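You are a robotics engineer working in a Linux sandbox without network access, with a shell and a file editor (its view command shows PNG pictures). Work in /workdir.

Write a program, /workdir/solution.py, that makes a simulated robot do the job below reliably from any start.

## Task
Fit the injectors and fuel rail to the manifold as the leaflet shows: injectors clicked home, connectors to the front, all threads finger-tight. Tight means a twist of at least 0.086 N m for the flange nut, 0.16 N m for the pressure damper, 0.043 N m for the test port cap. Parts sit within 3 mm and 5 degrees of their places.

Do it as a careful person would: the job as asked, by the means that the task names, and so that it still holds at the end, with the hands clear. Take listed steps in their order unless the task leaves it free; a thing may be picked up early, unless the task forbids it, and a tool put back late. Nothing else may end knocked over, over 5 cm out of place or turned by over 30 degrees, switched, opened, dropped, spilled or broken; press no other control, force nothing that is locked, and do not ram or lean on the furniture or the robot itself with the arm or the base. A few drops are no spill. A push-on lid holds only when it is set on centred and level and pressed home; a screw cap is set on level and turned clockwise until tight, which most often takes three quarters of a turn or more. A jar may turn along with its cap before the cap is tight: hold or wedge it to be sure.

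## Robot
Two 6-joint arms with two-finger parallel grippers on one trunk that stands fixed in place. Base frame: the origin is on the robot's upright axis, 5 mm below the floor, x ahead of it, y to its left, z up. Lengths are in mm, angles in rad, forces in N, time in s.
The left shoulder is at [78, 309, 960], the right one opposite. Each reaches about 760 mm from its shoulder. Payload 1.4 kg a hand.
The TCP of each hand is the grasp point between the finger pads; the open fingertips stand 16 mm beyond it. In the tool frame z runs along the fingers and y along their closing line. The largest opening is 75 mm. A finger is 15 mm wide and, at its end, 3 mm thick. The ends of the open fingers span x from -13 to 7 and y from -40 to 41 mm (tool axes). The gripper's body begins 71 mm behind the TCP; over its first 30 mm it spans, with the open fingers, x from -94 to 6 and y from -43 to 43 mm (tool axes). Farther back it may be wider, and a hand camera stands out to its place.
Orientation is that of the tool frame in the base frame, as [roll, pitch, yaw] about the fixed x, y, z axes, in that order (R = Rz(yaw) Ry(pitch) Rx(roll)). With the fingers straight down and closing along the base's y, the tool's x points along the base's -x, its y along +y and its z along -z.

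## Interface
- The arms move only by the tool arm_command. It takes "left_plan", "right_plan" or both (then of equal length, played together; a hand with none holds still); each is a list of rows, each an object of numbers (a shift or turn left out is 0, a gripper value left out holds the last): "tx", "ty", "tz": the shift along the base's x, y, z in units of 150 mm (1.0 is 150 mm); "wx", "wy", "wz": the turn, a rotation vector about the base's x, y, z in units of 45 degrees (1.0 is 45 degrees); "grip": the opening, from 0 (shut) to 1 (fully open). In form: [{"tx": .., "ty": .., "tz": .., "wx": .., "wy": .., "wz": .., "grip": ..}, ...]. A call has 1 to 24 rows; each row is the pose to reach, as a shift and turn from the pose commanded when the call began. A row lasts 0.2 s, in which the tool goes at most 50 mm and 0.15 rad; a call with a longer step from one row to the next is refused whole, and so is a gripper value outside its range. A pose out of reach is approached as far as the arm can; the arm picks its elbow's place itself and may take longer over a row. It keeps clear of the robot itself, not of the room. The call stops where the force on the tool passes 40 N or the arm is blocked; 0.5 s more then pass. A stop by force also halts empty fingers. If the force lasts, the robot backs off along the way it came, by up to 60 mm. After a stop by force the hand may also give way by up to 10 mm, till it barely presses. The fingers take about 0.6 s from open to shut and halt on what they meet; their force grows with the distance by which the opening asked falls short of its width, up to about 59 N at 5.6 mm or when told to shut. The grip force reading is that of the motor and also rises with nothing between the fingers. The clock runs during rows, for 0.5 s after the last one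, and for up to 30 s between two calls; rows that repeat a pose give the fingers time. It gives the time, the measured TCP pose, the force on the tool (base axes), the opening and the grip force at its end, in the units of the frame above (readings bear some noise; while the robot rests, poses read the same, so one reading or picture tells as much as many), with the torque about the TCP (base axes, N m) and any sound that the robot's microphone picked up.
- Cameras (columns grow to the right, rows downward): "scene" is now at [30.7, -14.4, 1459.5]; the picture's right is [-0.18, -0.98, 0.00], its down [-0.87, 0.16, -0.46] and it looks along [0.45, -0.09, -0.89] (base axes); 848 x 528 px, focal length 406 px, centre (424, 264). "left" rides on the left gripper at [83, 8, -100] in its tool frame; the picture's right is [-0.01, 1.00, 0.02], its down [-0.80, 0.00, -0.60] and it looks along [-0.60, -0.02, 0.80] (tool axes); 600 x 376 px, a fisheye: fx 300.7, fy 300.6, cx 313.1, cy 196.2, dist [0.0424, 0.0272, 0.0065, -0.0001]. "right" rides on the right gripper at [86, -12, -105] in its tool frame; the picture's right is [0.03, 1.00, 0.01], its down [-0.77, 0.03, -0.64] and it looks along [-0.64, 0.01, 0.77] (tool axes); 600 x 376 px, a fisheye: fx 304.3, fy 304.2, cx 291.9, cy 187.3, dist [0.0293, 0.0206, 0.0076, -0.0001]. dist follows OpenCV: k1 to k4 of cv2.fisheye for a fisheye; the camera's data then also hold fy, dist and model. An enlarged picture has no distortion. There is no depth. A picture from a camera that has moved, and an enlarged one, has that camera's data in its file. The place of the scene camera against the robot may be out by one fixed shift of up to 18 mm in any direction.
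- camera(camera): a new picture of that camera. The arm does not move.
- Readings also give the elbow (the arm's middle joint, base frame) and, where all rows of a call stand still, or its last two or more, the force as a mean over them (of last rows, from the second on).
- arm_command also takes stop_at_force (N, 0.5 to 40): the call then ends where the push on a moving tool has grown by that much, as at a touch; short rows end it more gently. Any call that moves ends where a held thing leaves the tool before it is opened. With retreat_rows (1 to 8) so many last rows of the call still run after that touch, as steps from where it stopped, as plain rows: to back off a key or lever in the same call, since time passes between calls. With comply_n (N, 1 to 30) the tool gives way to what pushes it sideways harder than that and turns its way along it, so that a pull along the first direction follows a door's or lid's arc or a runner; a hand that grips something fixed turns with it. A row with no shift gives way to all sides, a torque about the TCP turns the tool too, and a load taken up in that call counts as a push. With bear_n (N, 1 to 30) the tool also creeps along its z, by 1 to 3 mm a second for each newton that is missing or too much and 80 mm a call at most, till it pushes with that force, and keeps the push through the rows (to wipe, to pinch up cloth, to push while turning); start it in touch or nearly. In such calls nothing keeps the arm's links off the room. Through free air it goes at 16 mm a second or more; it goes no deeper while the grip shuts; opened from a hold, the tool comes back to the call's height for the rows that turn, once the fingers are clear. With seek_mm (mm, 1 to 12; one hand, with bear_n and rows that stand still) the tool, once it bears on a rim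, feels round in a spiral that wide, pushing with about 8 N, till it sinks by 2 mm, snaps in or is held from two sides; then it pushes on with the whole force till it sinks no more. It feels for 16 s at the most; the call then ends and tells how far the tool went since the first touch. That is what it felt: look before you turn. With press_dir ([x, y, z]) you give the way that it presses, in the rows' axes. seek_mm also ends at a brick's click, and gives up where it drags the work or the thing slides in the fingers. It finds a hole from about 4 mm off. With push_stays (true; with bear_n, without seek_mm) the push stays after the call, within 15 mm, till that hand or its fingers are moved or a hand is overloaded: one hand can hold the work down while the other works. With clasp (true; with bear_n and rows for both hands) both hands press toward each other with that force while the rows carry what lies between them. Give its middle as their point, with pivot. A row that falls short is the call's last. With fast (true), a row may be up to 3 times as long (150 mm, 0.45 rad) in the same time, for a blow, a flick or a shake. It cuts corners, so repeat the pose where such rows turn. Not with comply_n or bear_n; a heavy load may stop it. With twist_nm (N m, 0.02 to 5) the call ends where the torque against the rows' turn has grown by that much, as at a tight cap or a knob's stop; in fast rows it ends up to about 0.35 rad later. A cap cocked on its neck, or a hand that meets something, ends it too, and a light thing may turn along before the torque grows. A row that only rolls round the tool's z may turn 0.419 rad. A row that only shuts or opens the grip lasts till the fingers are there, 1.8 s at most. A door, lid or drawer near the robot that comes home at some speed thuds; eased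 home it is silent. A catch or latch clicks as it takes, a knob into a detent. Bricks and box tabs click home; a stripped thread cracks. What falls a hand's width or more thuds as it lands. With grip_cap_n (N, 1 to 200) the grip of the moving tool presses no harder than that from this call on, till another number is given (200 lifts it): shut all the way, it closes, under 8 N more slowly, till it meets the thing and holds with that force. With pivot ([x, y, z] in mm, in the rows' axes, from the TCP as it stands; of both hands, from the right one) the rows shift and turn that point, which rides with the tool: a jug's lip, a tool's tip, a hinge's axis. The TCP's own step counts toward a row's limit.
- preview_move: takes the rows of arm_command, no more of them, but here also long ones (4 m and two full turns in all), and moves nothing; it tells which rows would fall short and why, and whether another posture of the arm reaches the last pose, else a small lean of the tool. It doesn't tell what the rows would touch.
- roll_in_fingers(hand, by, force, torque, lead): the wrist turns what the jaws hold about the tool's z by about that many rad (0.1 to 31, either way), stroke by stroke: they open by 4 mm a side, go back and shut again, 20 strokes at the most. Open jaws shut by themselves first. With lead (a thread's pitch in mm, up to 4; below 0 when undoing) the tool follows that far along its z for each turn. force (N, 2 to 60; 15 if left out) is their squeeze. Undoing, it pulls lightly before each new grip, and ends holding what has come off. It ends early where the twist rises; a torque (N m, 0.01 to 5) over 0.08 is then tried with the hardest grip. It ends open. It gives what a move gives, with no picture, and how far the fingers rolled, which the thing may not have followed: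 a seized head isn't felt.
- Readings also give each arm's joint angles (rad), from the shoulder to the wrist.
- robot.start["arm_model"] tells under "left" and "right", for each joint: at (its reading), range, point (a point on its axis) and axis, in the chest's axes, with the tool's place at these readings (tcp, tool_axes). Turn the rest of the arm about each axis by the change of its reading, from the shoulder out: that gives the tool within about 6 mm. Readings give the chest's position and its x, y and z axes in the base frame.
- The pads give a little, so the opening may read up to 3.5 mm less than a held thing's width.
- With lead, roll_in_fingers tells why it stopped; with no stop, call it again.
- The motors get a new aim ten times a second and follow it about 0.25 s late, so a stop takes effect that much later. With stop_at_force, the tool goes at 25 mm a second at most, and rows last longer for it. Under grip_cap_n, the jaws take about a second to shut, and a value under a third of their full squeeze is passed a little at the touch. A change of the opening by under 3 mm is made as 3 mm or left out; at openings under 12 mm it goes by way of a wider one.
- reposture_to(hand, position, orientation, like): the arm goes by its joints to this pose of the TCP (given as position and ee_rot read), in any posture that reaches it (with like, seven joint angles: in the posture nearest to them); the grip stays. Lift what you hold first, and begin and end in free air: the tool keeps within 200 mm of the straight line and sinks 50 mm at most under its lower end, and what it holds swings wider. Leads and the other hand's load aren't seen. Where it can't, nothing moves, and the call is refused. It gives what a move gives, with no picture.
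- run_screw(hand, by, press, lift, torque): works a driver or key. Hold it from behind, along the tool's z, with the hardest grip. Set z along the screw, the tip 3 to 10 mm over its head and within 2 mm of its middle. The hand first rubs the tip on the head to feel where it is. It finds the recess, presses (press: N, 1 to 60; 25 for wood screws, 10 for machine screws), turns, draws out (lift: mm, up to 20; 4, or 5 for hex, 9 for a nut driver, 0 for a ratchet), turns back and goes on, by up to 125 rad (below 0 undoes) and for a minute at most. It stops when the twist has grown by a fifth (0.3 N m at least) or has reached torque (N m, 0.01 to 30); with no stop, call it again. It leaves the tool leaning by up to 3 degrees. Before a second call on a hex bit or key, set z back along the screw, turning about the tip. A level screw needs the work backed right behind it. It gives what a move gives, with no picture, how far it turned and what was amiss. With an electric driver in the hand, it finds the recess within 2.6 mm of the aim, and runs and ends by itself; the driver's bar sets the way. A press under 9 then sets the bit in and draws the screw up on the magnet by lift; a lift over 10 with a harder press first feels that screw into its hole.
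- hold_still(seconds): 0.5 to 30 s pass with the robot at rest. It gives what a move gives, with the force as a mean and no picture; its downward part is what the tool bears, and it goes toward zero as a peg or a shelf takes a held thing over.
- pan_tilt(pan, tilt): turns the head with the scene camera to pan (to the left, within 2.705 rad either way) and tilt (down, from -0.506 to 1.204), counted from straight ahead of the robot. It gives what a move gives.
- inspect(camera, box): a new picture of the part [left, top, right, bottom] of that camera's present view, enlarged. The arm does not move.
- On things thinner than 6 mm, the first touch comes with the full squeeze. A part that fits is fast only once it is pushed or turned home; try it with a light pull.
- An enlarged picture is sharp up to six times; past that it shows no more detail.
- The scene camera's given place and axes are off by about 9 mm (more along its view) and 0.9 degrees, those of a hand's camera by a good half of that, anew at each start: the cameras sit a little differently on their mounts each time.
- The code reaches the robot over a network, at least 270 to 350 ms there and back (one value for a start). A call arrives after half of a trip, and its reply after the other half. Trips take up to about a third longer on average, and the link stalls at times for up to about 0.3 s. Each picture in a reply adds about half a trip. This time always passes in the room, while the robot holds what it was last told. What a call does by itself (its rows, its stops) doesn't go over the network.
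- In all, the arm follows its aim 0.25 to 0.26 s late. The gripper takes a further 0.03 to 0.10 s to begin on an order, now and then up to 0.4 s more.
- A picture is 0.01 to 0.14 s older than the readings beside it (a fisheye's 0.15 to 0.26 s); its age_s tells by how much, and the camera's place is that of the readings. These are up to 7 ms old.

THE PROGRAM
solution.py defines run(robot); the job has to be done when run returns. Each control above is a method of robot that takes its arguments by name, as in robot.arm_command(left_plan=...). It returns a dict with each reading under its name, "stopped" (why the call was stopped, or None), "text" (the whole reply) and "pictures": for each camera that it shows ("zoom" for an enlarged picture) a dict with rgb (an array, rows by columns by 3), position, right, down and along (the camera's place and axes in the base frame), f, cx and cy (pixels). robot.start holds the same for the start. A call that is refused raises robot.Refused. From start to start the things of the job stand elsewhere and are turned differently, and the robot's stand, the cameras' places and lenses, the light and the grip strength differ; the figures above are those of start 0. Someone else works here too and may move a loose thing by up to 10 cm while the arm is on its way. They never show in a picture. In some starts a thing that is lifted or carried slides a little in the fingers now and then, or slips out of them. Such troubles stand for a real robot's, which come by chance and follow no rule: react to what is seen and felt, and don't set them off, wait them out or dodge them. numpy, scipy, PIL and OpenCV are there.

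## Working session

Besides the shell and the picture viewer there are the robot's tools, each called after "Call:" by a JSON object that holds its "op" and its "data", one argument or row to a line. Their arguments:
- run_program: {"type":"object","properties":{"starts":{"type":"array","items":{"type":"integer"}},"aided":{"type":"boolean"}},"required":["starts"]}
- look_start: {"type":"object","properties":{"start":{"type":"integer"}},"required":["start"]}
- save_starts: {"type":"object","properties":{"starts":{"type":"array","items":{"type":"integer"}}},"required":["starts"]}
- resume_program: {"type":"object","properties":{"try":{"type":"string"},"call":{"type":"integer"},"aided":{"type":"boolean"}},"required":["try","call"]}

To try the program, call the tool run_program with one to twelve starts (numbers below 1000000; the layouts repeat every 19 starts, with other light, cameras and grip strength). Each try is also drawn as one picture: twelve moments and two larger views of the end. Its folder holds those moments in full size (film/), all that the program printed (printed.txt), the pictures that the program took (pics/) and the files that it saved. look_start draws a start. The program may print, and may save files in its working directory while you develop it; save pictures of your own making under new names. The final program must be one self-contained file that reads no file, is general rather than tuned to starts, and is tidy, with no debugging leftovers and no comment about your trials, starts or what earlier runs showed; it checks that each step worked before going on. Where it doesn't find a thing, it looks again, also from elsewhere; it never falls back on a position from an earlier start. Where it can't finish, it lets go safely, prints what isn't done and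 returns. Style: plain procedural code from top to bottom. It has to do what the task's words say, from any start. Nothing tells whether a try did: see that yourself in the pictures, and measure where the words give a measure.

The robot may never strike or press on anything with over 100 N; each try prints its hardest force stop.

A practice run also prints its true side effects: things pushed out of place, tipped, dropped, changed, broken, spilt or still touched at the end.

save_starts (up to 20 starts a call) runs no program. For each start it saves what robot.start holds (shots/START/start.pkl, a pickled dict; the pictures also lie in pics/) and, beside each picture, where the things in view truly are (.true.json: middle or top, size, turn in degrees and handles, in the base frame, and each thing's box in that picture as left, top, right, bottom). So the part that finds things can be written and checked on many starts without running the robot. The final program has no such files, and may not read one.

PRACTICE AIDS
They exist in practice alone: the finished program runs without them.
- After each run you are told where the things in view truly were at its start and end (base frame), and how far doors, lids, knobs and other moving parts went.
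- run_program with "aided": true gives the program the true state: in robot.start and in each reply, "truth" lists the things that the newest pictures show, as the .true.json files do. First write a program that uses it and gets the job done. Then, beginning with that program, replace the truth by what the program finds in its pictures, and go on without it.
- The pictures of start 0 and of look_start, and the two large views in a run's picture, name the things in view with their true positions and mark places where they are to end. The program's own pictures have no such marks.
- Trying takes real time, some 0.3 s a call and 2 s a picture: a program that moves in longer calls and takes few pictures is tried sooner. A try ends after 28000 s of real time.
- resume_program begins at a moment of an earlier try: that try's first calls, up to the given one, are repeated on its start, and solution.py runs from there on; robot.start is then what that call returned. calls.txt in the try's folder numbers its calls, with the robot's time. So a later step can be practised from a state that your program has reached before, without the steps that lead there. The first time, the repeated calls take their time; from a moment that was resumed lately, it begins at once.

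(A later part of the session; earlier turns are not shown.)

```bash
cd /workdir && ls -la . src dev data && wc -l src/*.py dev/*.py
```

```text
0:020_start0:65 1:021_start1:47 2:021_start2:61 3:021_start3:63 4:021_start4:59 5:021_start5:64 6:021_start6:63 7:021_start7:63 8:021_start8:60 9:021_start9:62 10:022_start10:63 11:022_start11:63 12:022_start12:59 13:022_start13:63 14:022_start14:63 15:022_start15:64 16:022_start16:60 17:022_start17:60 18:022_start18:62 
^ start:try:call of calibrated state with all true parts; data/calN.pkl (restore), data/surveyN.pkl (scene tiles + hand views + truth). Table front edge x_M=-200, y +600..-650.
.:
total 96
drwxr-xr-x 10 agent agent  4096 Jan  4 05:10 .
drwxr-xr-x 22 root  root   4096 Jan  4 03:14 ..
drwxr-xr-x  2 agent agent  4096 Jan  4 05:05 __pycache__
drwxr-xr-x  2 agent agent  4096 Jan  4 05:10 data
drwxr-xr-x  2 agent agent  4096 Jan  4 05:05 dev
-rwxr-xr-x  1 agent agent   206 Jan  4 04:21 mk.sh
drwxr-xr-x  2 agent agent  4096 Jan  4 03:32 pics
drwxr-xr-x 41 agent agent  4096 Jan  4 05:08 runs
drwxr-xr-x 31 agent agent  4096 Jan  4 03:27 shots
-rw-r--r--  1 agent agent 48063 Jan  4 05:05 solution.py
drwxr-xr-x  2 agent agent  4096 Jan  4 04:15 src
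drwxr-xr-x  3 agent agent  4096 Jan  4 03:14 start0

data:
total 172780
drwxr-xr-x  2 agent agent    4096 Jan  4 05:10 .
drwxr-xr-x 10 agent agent    4096 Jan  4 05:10 ..
-rw-r--r--  1 agent agent 2763114 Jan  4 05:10 cal0.pkl
-rw-r--r--  1 agent agent 2763117 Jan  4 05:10 cal1.pkl
-rw-r--r--  1 agent agent 2763111 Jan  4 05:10 cal10.pkl
-rw-r--r--  1 agent agent 2763112 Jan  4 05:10 cal11.pkl
-rw-r--r--  1 agent agent 2763111 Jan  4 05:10 cal12.pkl
-rw-r--r--  1 agent agent 2763112 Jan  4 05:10 cal13.pkl
-rw-r--r--  1 agent agent 2763114 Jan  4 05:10 cal14.pkl
-rw-r--r--  1 agent agent 2763065 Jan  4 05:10 cal15.pkl
-rw-r--r--  1 agent agent 2763062 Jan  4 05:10 cal16.pkl
-rw-r--r--  1 agent agent 2763107 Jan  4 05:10 cal17.pkl
-rw-r--r--  1 agent agent 2763015 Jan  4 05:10 cal18.pkl
-rw-r--r--  1 agent agent 2763118 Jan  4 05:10 cal2.pkl
-rw-r--r--  1 agent agent 2763060 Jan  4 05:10 cal3.pkl
-rw-r--r--  1 agent agent 2763115 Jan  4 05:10 cal4.pkl
-rw-r--r--  1 agent agent 2763115 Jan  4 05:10 cal5.pkl
-rw-r--r--  1 agent agent 2763068 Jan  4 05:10 cal6.pkl
-rw-r--r--  1 agent agent 2763108 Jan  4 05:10 cal7.pkl
-rw-r--r--  1 agent agent 2763062 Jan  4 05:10 cal8.pkl
-rw-r--r--  1 agent agent 2763114 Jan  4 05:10 cal9.pkl
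-rw-r--r--  1 agent agent 6536140 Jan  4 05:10 survey0.pkl
-rw-r--r--  1 agent agent 6236567 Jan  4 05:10 survey1.pkl
-rw-r--r--  1 agent agent 7180272 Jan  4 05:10 survey10.pkl
-rw-r--r--  1 agent agent 5995969 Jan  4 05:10 survey11.pkl
-rw-r--r--  1 agent agent 6247847 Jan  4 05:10 survey12.pkl
-rw-r--r--  1 agent agent 6862017 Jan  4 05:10 survey13.pkl
-rw-r--r--  1 agent agent 6685088 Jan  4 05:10 survey14.pkl
-rw-r--r--  1 agent agent 6362687 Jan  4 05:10 survey15.pkl
-rw-r--r--  1 agent agent 6942718 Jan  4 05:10 survey16.pkl
-rw-r--r--  1 agent agent 7323185 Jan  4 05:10 survey17.pkl
-rw-r--r--  1 agent agent 6194859 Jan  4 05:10 survey18.pkl
-rw-r--r--  1 agent agent 6407079 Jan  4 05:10 survey2.pkl
-rw-r--r--  1 agent agent 5935383 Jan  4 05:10 survey3.pkl
-rw-r--r--  1 agent agent 5970977 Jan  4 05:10 survey4.pkl
-rw-r--r--  1 agent agent 6834022 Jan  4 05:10 survey5.pkl
-rw-r--r--  1 agent agent 6390534 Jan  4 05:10 survey6.pkl
-rw-r--r--  1 agent agent 6476325 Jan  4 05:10 survey7.pkl
-rw-r--r--  1 agent agent 6127472 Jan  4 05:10 survey8.pkl
-rw-r--r--  1 agent agent 7641772 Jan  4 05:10 survey9.pkl

dev:
total 1435876
drwxr-xr-x  2 agent agent      4096 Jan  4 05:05 .
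drwxr-xr-x 10 agent agent      4096 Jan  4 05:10 ..
-rw-r--r--  1 agent agent      2915 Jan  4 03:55 ba.py
-rw-r--r--  1 agent agent 280584787 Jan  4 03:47 ba1.pkl
-rw-r--r--  1 agent agent 280586906 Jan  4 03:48 ba2.pkl
-rw-r--r--  1 agent agent 280584903 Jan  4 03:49 ba3.pkl
-rw-r--r--  1 agent agent 280617001 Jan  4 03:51 ba4.pkl
-rw-r--r--  1 agent agent 347647312 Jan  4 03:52 ba5.pkl
-rw-r--r--  1 agent agent      3878 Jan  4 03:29 base.py
-rw-r--r--  1 agent agent      5324 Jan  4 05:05 dbg.py
-rw-r--r--  1 agent agent      1252 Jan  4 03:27 e1.py
-rw-r--r--  1 agent agent      1329 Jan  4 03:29 e2.py
-rw-r--r--  1 agent agent      3760 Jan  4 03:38 e3.py
-rw-r--r--  1 agent agent      1091 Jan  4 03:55 f1.py
-rw-r--r--  1 agent agent       414 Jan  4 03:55 fingers.pkl
-rw-r--r--  1 agent agent     11330 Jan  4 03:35 geo.py
-rw-r--r--  1 agent agent       781 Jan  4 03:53 k1.py
-rw-r--r--  1 agent agent      2601 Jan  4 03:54 k2.py
-rw-r--r--  1 agent agent       531 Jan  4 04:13 k3.py
-rw-r--r--  1 agent agent    128274 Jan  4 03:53 kin.pkl
-rw-r--r--  1 agent agent       664 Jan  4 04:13 lib.py
-rw-r--r--  1 agent agent      1621 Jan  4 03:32 m1.py
-rw-r--r--  1 agent agent       646 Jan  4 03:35 m2.py
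-rw-r--r--  1 agent agent      1059 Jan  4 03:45 m3.py
-rw-r--r--  1 agent agent       727 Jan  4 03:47 m4.py
-rw-r--r--  1 agent agent      1486 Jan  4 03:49 m5.py
-rw-r--r--  1 agent agent      1383 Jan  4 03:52 m6.py
-rw-r--r--  1 agent agent      2210 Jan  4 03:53 m7.py
-rw-r--r--  1 agent agent      6145 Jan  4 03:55 model.py
-rw-r--r--  1 agent agent       816 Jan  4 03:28 mont.py
-rw-r--r--  1 agent agent      1484 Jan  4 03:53 parts.pkl
-rw-r--r--  1 agent agent       780 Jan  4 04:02 r1.py
-rw-r--r--  1 agent agent      3865 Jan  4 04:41 sk.py
-rw-r--r--  1 agent agent      1203 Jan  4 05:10 t.py
-rw-r--r--  1 agent agent       898 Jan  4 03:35 util.py
-rw-r--r--  1 agent agent      3663 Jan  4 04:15 x1.py
-rw-r--r--  1 agent agent      1509 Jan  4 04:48 x2.py
-rw-r--r--  1 agent agent       874 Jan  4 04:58 x3.py
-rw-r--r--  1 agent agent      1915 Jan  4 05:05 x4.py

src:
total 60
drwxr-xr-x  2 agent agent 4096 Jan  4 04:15 .
drwxr-xr-x 10 agent agent 4096 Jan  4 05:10 ..
-rw-r--r--  1 agent agent 2148 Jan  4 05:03 10_head.py
-rw-r--r--  1 agent agent 7167 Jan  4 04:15 20_shapes.py
-rw-r--r--  1 agent agent 8689 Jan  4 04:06 30_fit.py
-rw-r--r--  1 agent agent 8126 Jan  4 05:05 40_arm.py
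-rw-r--r--  1 agent agent 9118 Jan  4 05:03 50_move.py
-rw-r--r--  1 agent agent 3332 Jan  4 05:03 60_see.py
-rw-r--r--  1 agent agent 2244 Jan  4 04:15 70_plan.py
    81 src/10_head.py
   127 src/20_shapes.py
   177 src/30_fit.py
   171 src/40_arm.py
   171 src/50_move.py
    74 src/60_see.py
    49 src/70_plan.py
    48 dev/ba.py
    79 dev/base.py
    87 dev/dbg.py
    19 dev/e1.py
    27 dev/e2.py
    63 dev/e3.py
    19 dev/f1.py
   230 dev/geo.py
    14 dev/k1.py
    52 dev/k2.py
    11 dev/k3.py
    12 dev/lib.py
    21 dev/m1.py
    11 dev/m2.py
    22 dev/m3.py
    13 dev/m4.py
    23 dev/m5.py
    22 dev/m6.py
    31 dev/m7.py
    82 dev/model.py
    13 dev/mont.py
     9 dev/r1.py
    62 dev/sk.py
    18 dev/t.py
    16 dev/util.py
    59 dev/x1.py
    33 dev/x2.py
    13 dev/x3.py
    26 dev/x4.py
  1985 total
```

```bash
cd /workdir && cat src/10_head.py src/20_shapes.py src/30_fit.py
```

```text
"""Fits the seals, injectors, spacers, fuel rail, nuts, cap and damper to the manifold.

Lengths are in mm. Places are given in the bench frame: its origin is on the bench under the middle
of the row of bosses, x points to the back of the manifold, y to the left and z up.
"""
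from types import SimpleNamespace

import cv2
import numpy as np
from numpy.linalg import inv, norm
from scipy.spatial import ConvexHull
from scipy.spatial.transform import Rotation

DEG = np.pi / 180
UP = np.array([0, 0, 1.0])
SIDE = {'left': 1, 'right': -1}
W = SimpleNamespace()  # all that the program knows of the robot and the bench


class Trouble(Exception):
    """A step that did not work."""


# ---------------------------------------------------------------- frames

def unit(v):
    v = np.asarray(v, float)
    return v / (norm(v, axis=-1, keepdims=True) + 1e-12)


def rx(a):
    return np.array([[1, 0, 0], [0, np.cos(a), -np.sin(a)], [0, np.sin(a), np.cos(a)]])


def ry(a):
    return np.array([[np.cos(a), 0, np.sin(a)], [0, 1, 0], [-np.sin(a), 0, np.cos(a)]])


def rz(a):
    return np.array([[np.cos(a), -np.sin(a), 0], [np.sin(a), np.cos(a), 0], [0, 0, 1]])


def frame(p=(0, 0, 0), R=np.eye(3)):
    T = np.eye(4)
    T[:3, :3], T[:3, 3] = R, p
    return T


def apply(T, P):
    """Points carried by a frame, or by each of an array of frames."""
    P = np.asarray(P, float)
    return P @ np.swapaxes(T[..., :3, :3], -1, -2) + (T[..., :3, 3] if P.ndim == 1 else T[..., None, :3, 3])


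def twist(x, pivot=np.zeros(3)):
    """The motion that shifts pivot by x[:3] and turns about it by x[3:]."""
    R = Rotation.from_rotvec(x[3:]).as_matrix()
    return frame(pivot + np.asarray(x[:3]) - R @ pivot, R)


def untwist(T, pivot=np.zeros(3)):
    return np.r_[apply(T, pivot) - pivot, Rotation.from_matrix(T[:3, :3]).as_rotvec()]


def gap(A, B):
    """Shift and turn that take frame A to frame B."""
    return untwist(B @ inv(A), A[:3, 3])


def raised(T, height):
    return frame(UP * height) @ T


def wrap(angle, period=2 * np.pi):
    return (angle + period / 2) % period - period / 2


def heading(v):
    return np.arctan2(v[1], v[0])


# ---------------------------------------------------------------- shapes: edges to be seen, and convex solids that hide them

def hull(points):
    points = np.reshape(points, (-1, 3))
    planes = ConvexHull(points, qhull_options='QJ').equations
    planes = planes[np.unique(np.round(planes[:, :3], 2) + 0.0, axis=0, return_index=True)[1]]
    middle = (points.min(0) + points.max(0)) / 2
    return planes, middle, norm(points - middle, axis=1).max()


def loft(rings, seen=True):
    """The shape through a stack of rings. An edge is its two ends and the normals of its two faces."""
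    rings = np.array(rings, float)
    r = np.concatenate([rings[:1] * 0 + rings[0].mean(0), rings, rings[:1] * 0 + rings[-1].mean(0)])
    after = np.roll(r, -1, 1)
    face = unit(np.cross(after[1:] - r[:-1], r[1:] - after[:-1]))
    around = np.stack([r[1:-1], after[1:-1], face[:-1], face[1:]], 2)
    along = np.stack([r[1:-2], r[2:-1], np.roll(face, 1, 1)[1:-1], face[1:-1]], 2)
    edges = np.concatenate([around.reshape(-1, 4, 3), along.reshape(-1, 4, 3)])
    few = rings[:, ::max(1, rings.shape[1] // 12)]
    solids = [hull(few[k:k + 2]) for k in range(len(rings) - 1) if norm(rings[k + 1].mean(0) - rings[k].mean(0)) > 1.2]
    return {'edges': edges if seen else edges[:0], 'solids': solids}


def lathe(profile, x=0, y=0, n=36, turn=0):
    """An upright round or n-sided shape, from pairs of radius and height."""
    a = turn + np.arange(n) * 2 * np.pi / n
    return loft([np.c_[x + r * np.cos(a), y + r * np.sin(a), z + 0 * a] for r, z in profile])


def slab(x0, x1, y0, y1, levels, corner=0.0, seen=True):
    """A box with round corners, from pairs of inset and height."""
    centres = [(x1 - corner, y1 - corner), (x0 + corner, y1 - corner), (x0 + corner, y0 + corner), (x1 - corner, y0 + corner)]
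    steps = np.linspace(0, 1, 6) if corner else [0.5]
    rings = []
    for inset, z in levels:
        r = corner - inset if corner else -inset * 2 ** 0.5
        rings.append([(x + r * np.cos((k + s) * np.pi / 2), y + r * np.sin((k + s) * np.pi / 2), z)
                      for k, (x, y) in enumerate(centres) for s in steps])
    return loft(rings, seen)


def join(*shapes):
    return {'edges': np.concatenate([s['edges'] for s in shapes]), 'solids': sum([s['solids'] for s in shapes], [])}


def moved(shape, T):
    edges = shape['edges'] @ T[:3, :3].T
    edges[:, :2] += T[:3, 3]
    back = inv(T)
    return {'edges': edges, 'solids': [(planes @ back, apply(T, middle), size) for planes, middle, size in shape['solids']]}


BOSSES = [132, 44, -44, -132]
BOSS_TOP, BOSS_FLOOR = 51.1, 47.4
STUDS = [(38, 88), (38, -88)]
POST_TOP, STUD_TOP = 103.4, 142.8
RACK_HOLES = [(x, 245) for x in (-51, -5, 41, 87)]
RAIL_STAND = (-106.2, -10, 5)


def manifold_shape():
    parts = [slab(-30.3, 109, -195.1, 195.1, [(0, 0), (0, 6.8), (0.5, 7.3)], 8.3),
             slab(-18, 58, -172, 172, [(0, 7.3), (0, 16.5), (1.6, 18.1)], 14.2),
             slab(92, 102.2, -161.3, 161.3, [(0, 23.5), (0, 69.7), (3, 72.8)]),
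             slab(-71.3, 108.7, 226.7, 263.2, [(0, 0), (0.2, 23.5)], 5.3),
             slab(-126.5, -85.5, -92.9, 74.1, [(0, 0), (0, 1.8)])]
    a = np.arange(12) * np.pi / 6
    for y in BOSSES:
        parts.append(lathe([(15, 18.1), (15, 50.7), (14.6, BOSS_TOP), (12.2, BOSS_TOP), (11.1, 50.2)], 0, y))
        r = 30 - 18 * np.cos(a)
        runner = [np.c_[57 - r * np.cos(t), y + 18 * np.sin(a), 18 + r * np.sin(t)] for t in np.linspace(0, np.pi / 2, 4)]
        parts.append(loft(runner + [runner[-1] + [35, 0, 0]], seen=False))
    for x, y, z in [(x, y, 7.3) for x in (-18.1, 97.4) for y in (-183, 183)] + [(-2.2, y, 18.1) for y in (-88, 0, 88)]:
        parts += [lathe([(7.4, z), (7.4, z + 1.3)], x, y, 24), lathe([(6.1, z + 1.3), (6.1, z + 5.2), (5.4, z + 6)], x, y, 6, np.pi / 2)]
    for x, y in STUDS:
        parts += [lathe([(14, 18.1), (10.6, 28.4), (9.9, POST_TOP)], x, y), lathe([(3.9, POST_TOP), (3.9, 141.8), (2.8, STUD_TOP)], x, y, 24)]
    return join(*parts)


def rail_shape():
    """Its origin is in the middle of the row of cups, at their lower rims."""
    def section(y, a, b, c):
        return [(x, y, 24.5 + z) for x, z in [(a, b - c), (a, c - b), (a - c, -b), (c - a, -b), (-a, c - b), (-a, b - c), (c - a, b), (a - c, b)]]
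    parts = [loft([section(-158.1, 8, 7, 1.5), section(-155.1, 11, 10, 3), section(155.1, 11, 10, 3), section(158.1, 8, 7, 1.5)])]
    parts += [lathe([(10.9, 0), (10.9, 12.8)], 0, y) for y in BOSSES]
    a = np.linspace(-1.43, 1.43, 13)
    for x, y in STUDS:
        tab = [(11, y - 13.9)] + list(zip(x + 12 * np.cos(a), y + 12 * np.sin(a))) + [(11, y + 13.9)]
        hole = lathe([(4.6, 33.2), (4.6, 33.7)], x, y, 24)
        parts += [loft([[(*p, z) for p in tab] for z in (28.9, 33.7)]), {'edges': hole['edges'][24:48], 'solids': []}]
    parts += [lathe([(9.55, 34.5), (9.55, 37.9)], 0, -136), lathe([(6.85, 37.9), (6.85, 45), (5.5, 46.3)], 0, -136),
              lathe([(6.4, 34.5), (6.4, 37.1)], 0, 130, 6), lathe([(3.9, 37.1), (3.9, 44.6), (2.9, 45.5)], 0, 130, 24)]
    inlet = join(lathe([(8, 158.1), (8, 164.4)], n=6), lathe([(4, 164.4), (4, 188.4)], n=24))
    return join(*parts, moved(inlet, frame((0, 0, 24.5), rx(-np.pi / 2))))


def injector_shape():
    """Its origin is the tip of the nozzle, and its connector points along x."""
    body = lathe([(3.9, 0), (4.9, 1.5), (4.9, 18.5), (10.4, 18.5), (10.4, 31.7), (10.6, 31.7), (10.6, 50.7), (9, 52.2), (6.25, 52.2),
                  (6.25, 64.6), (7, 64.6), (7, 67.3), (6.25, 67.3), (6.25, 70.7), (5.1, 72.4), (3, 72.4), (2.9, 72.2)])
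    plug = join(slab(8, 17.5, -7.9, 7.9, [(0, -4.1), (0, 4.1)]), slab(17.5, 27.6, -7.3, 7.3, [(0, -4.85), (0, 4.85)]))
    return join(body, moved(plug, frame((0, 0, 35.9), ry(-0.484))))


def finger_shape(opening):
    """Both fingers, in the tool's frame."""
    sections = [(-55, 3.2, 24.2, -80), (-30, 1.8, 13.9, -45.5), (-12.4, 0.7, 6.6, -29.7), (4, 0, 3.8, -16.2), (16, 0, 1.7, -4.7)]
    return join(*[loft([[(x, s * (opening / 2 + y), z) for x, y in [(7, inner), (7, outer), (back, (inner + outer) / 2), (back, inner)][::s]]
                        for z, inner, outer, back in sections]) for s in (-1, 1)])


MANIFOLD = manifold_shape()
PALM = hull([[x, y, z] for x in (9, -94) for y in (-80, 80) for z in (-53, -110)])
SHAPES = {
    'seal': lathe([(10.45, 0), (10.95, 0.5), (10.95, 11.25), (10.25, 11.95), (6.1, 11.95), (5.2, 11.05)]),
    'spacer': lathe([(9, 0), (9.4, 0.4), (9.4, 24.4), (8.7, 25.1), (5.5, 25.1), (4.5, 24.1)]),
    'cap': lathe([(7.35, 0), (7.35, 15), (6.65, 15.75)]),
    'nut': join(lathe([(8.7, 0), (8.7, 2.2)]), lathe([(7.5, 2.2), (7.5, 9.85), (6.7, 10.65)], n=6), lathe([(4.7, 10.55), (4.7, 10.65)], n=24)),
    'damper': join(lathe([(11.9, 0), (11.9, 13.2)], n=6),
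                   lathe([(18, 13.2), (18, 19.8), (19.6, 19.8), (19.6, 23.3), (17.6, 23.8), (17.6, 33.3), (14.1, 37.4)])),
    'injector': injector_shape(),
    'rail': rail_shape()}
SIZES = {'seal': (11, 12), 'spacer': (9.4, 25.1), 'cap': (7.4, 15.8), 'nut': (8.7, 10.7), 'damper': (19.6, 37.4),
         'injector': (10.6, 72.4), 'rail': (11, 46.3)}  # radius and height


# ---------------------------------------------------------------- fitting shapes to pictures

def project(pic, P):
    x, y, z = apply(inv(pic['T']), np.atleast_2d(P)).T
    if 'dist' in pic:
        r = np.hypot(x, y) + 1e-9
        t = np.arctan2(r, z)
        s = t * (1 + sum(k * t ** (2 * i + 2) for i, k in enumerate(pic['dist']))) / r
    else:
        s = 1 / np.maximum(z, 1e-3)
    return np.c_[pic['cx'] + pic['f'] * s * x, pic['cy'] + pic.get('fy', pic['f']) * s * y]


def rays(pic, uv):
    x, y = ((np.atleast_2d(uv) - [pic['cx'], pic['cy']]) / [pic['f'], pic.get('fy', pic['f'])]).T
    z = np.ones_like(x)
    if 'dist' in pic:
        t = r = np.hypot(x, y) + 1e-9
        for _ in range(10):
            t = r / (1 + sum(k * t ** (2 * i + 2) for i, k in enumerate(pic['dist'])))
        z = r / np.tan(t)
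    return unit(np.c_[x, y, z]) @ pic['T'][:3, :3].T


def inside(pic, uv, margin=4):
    return np.all((uv > margin) & (uv < np.array(pic['rgb'].shape[1::-1]) - 1 - margin), axis=1)


def hidden(P, eye, solids):
    """Which points have a solid between them and the eye."""
    length = norm(eye - P, axis=1)
    way = (eye - P) / length[:, None]
    out = np.zeros(len(P), bool)
    for planes, middle, size in solids:
        to = middle - P
        along = (to * way).sum(1)
        i = np.flatnonzero(~out & ((to ** 2).sum(1) - along ** 2 < size ** 2) & (along > -size))
        if len(i):
            height = P[i] @ planes[:, :3].T + planes[:, 3] + 0.25
            rate = way[i] @ planes[:, :3].T
            t = -height / np.where(abs(rate) < 1e-9, 1e-9, rate)
            enter = np.maximum(np.where(rate <= -1e-9, t, -1e9).max(1), 0.8)
            out[i] = enter < np.minimum(np.where(rate > -1e-9, t, 1e9).min(1), length[i])
    return out


def outline(shape, pic, blockers=(), spacing=4.0):
    """Points and tangents on those edges of a shape that the picture shows, a few pixels apart."""
    a, b, n1, n2 = shape['edges'].transpose(1, 0, 2)
    eye = pic['T'][:3, 3]
    view = unit(eye - (a + b) / 2)
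    f1, f2 = (n1 * view).sum(1), (n2 * view).sum(1)
    i = np.flatnonzero((f1 * f2 < 0) | (((n1 * n2).sum(1) < 0.87) & (np.maximum(f1, f2) > 0)))
    pixels = norm(unit(a[i] - eye) - unit(b[i] - eye), axis=1) * pic['f']
    ends = np.cumsum(pixels)
    marks = np.arange(spacing / 2, ends[-1] if len(i) else 0, spacing)
    k = np.searchsorted(ends, marks)
    share, i = 1 - (ends[k] - marks) / pixels[k], i[k]
    P = a[i] + share[:, None] * (b[i] - a[i])
    keep = np.flatnonzero(inside(pic, project(pic, P)) & ((P - eye) @ pic['T'][:3, 2] > 5))
    keep = keep[~hidden(P[keep], eye, shape['solids'] + list(blockers))]
    return P[keep], unit(b - a)[i[keep]]


def tones(pic):
    if 'tones' not in pic:
        pic['tones'] = cv2.GaussianBlur(np.log(pic['rgb'].astype(np.float32) + 20), (0, 0), 0.8)
    return pic['tones']


def lookup(image, uv):
    uv = uv.astype(np.float32)
    return cv2.remap(image, uv[..., 0], uv[..., 1], cv2.INTER_LINEAR, borderMode=cv2.BORDER_REPLICATE)


def linearise(pic, P, tangent, pivot):
    """Pixels, edge normals, and the pixels' rates of change with a shift and a turn about pivot."""
    uv = project(pic, P)
    D = np.stack([(project(pic, P + 0.01 * e) - uv) / 0.01 for e in np.eye(3)], 2)
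    t = unit(np.einsum('nij,nj->ni', D, tangent))
    return uv, np.c_[-t[:, 1], t[:, 0]], np.concatenate([D, np.cross((P - pivot)[:, None], D)], 2)


def edge_peaks(pic, uv, normal, reach):
    """Offsets and strengths of the picture's edges across each edge point of a shape."""
    d = np.arange(-reach - 2, reach + 3)
    side = np.c_[normal[:, 1], -normal[:, 0]]
    strips = [lookup(tones(pic), uv[:, None] + d[:, None] * normal[:, None] + s * side[:, None]) for s in (-1.5, 0, 1.5)]
    mean = sum(strips) / 3
    across = norm(mean[:, 2:] - mean[:, :-2], axis=2) / 2
    along = norm(strips[2] - strips[0], axis=2)[:, 2:-2] / 3
    low, mid, high = across[:, :-2], across[:, 1:-1], across[:, 2:]
    peak = (mid > low) & (mid >= high)
    offset = d[2:-2] + peak * (high - low) / (2 * np.maximum(2 * mid - low - high, 1e-6))
    return offset, peak * mid ** 2 / (mid ** 2 + 0.04 ** 2 + 6 * along ** 2)


def refine(shape, T, pics, prior, pivot, blockers=(), x=np.zeros(6)):
    """Fits the pose T of a shape to the edges in pictures. prior is the root of the covariance of its shift and turn about pivot."""
    for width in (3, 2, 1.3, 0.9):
        placed = moved(shape, twist(prior @ x, pivot) @ T)
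        found = []
        for pic in pics:
            P, tangent = outline(placed, pic, blockers)
            if len(P):
                uv, normal, rate = linearise(pic, P, tangent, pivot + (prior @ x)[:3])
                found.append((np.einsum('ni,nij->nj', normal, rate) @ prior, *edge_peaks(pic, uv, normal, int(3 * width + 1))))
        if not found:
            return SimpleNamespace(T=T, quality=0.0, count=0, x=0 * x, spread=prior @ prior.T)
        J, offset, strength = map(np.concatenate, zip(*found))
        step = 0 * x
        for _ in range(8):
            near = strength * np.exp(-0.5 * ((offset - (J @ step)[:, None]) / width) ** 2)
            weight = 1 / (near.sum(1) + 0.25) / (3 * width) ** 2
            normal = J.T @ (J * (weight * near.sum(1))[:, None]) + np.eye(6)
            step = np.linalg.solve(normal, J.T @ (weight * (near * offset).sum(1)) - x)
        x = x + step
    return SimpleNamespace(T=twist(prior @ x, pivot) @ T, quality=near.max(1).mean(), count=len(near), x=x, spread=prior @ inv(normal) @ prior.T)


def edge_maps(pic, shrink):
    """Edge strength in eight directions, in the picture made smaller by shrink."""
    key = ('maps', shrink)
    if key not in pic:
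        small = cv2.GaussianBlur(cv2.resize(tones(pic), None, fx=1 / shrink, fy=1 / shrink, interpolation=cv2.INTER_AREA), (0, 0), 0.5)
        gx, gy = cv2.Sobel(small, -1, 1, 0) / 8, cv2.Sobel(small, -1, 0, 1) / 8
        xx, yy, xy = (gx * gx).sum(2), (gy * gy).sum(2), (gx * gy).sum(2)
        maps = []
        for a in np.arange(8) * np.pi / 8:
            across = xx * np.cos(a) ** 2 + yy * np.sin(a) ** 2 + xy * np.sin(2 * a)
            m = (across / (across + 0.05 ** 2 + 6 * (xx + yy - across))).astype(np.float32)
            maps.append(cv2.GaussianBlur(m, (0, 0), 0.8) - 0.6 * cv2.GaussianBlur(m, (0, 0), 4))
        pic[key] = np.array(maps)
    return pic[key]


def search(shape, T, pics, prior, pivot, blockers=(), tries=3):
    """As refine, from a rough guess: samples poses, narrows them down from coarse to fine and refines the best few."""
    random = np.random.default_rng(0)
    placed, views = moved(shape, T), []
    for pic in pics:
        P, tangent = outline(placed, pic, blockers)
        if len(P) > 5:
            few = random.permutation(len(P))[:300]
            uv, normal, rate = linearise(pic, P[few], tangent[few], pivot)
            views.append((pic, uv, np.round(heading(normal.T) * 8 / np.pi).astype(int) % 8, rate @ prior))
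    if not views:
        return refine(shape, T, pics, prior, pivot, blockers)
    rates = np.concatenate([view[3].reshape(-1, 6) for view in views])
    power, axes = np.linalg.eigh(2 * rates.T @ rates / len(rates))
    pixels = np.sqrt(np.maximum(power, 1e-9))
    X = random.normal(size=(3000, 6))
    for shrink in [s for s in (8, 4, 4, 2, 2, 1, 1) if s <= max(1, pixels.max() / 3)]:
        score = -0.004 * (X ** 2).sum(1)
        for pic, uv, turn, rate in views:
            maps = edge_maps(pic, shrink)
            at = (((uv + 0.5).astype(np.float32) + (X @ rate.reshape(-1, 6).T).astype(np.float32).reshape(len(X), -1, 2)) / shrink).astype(int)
            score += maps[turn, np.clip(at[..., 1], 0, maps.shape[1] - 1), np.clip(at[..., 0], 0, maps.shape[2] - 1)].mean(1) / len(views)
        X, kept = X[np.argsort(-score)[:400]], []
        while len(X) and len(kept) < 25:
            kept.append(X[0])
            X = X[norm((X - X[0]) @ axes * pixels, axis=1) > 1.2 * shrink]
        kept = np.array(kept)
        scatter = (random.normal(size=(1500, 6)) * np.minimum(0.7 * shrink / pixels, 0.5)) @ axes.T
        X = np.r_[kept, kept[(random.random(1500) ** 2 * len(kept)).astype(int)] + scatter]
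    starts = [kept[0]]
    for x in kept:
        if len(starts) < tries and norm((np.array(starts) - x) @ axes * pixels, axis=1).min() > 4:
            starts.append(x)
    return max([refine(shape, T, pics, prior, pivot, blockers, x) for x in starts], key=lambda fit: fit.quality)


def loose(mm, degrees, R=np.eye(3)):
    """A prior of so many mm and degrees along and about the axes R."""
    return np.kron(np.eye(2), R) @ np.diag(np.r_[np.ones(3) * mm, np.ones(3) * degrees * DEG])
```

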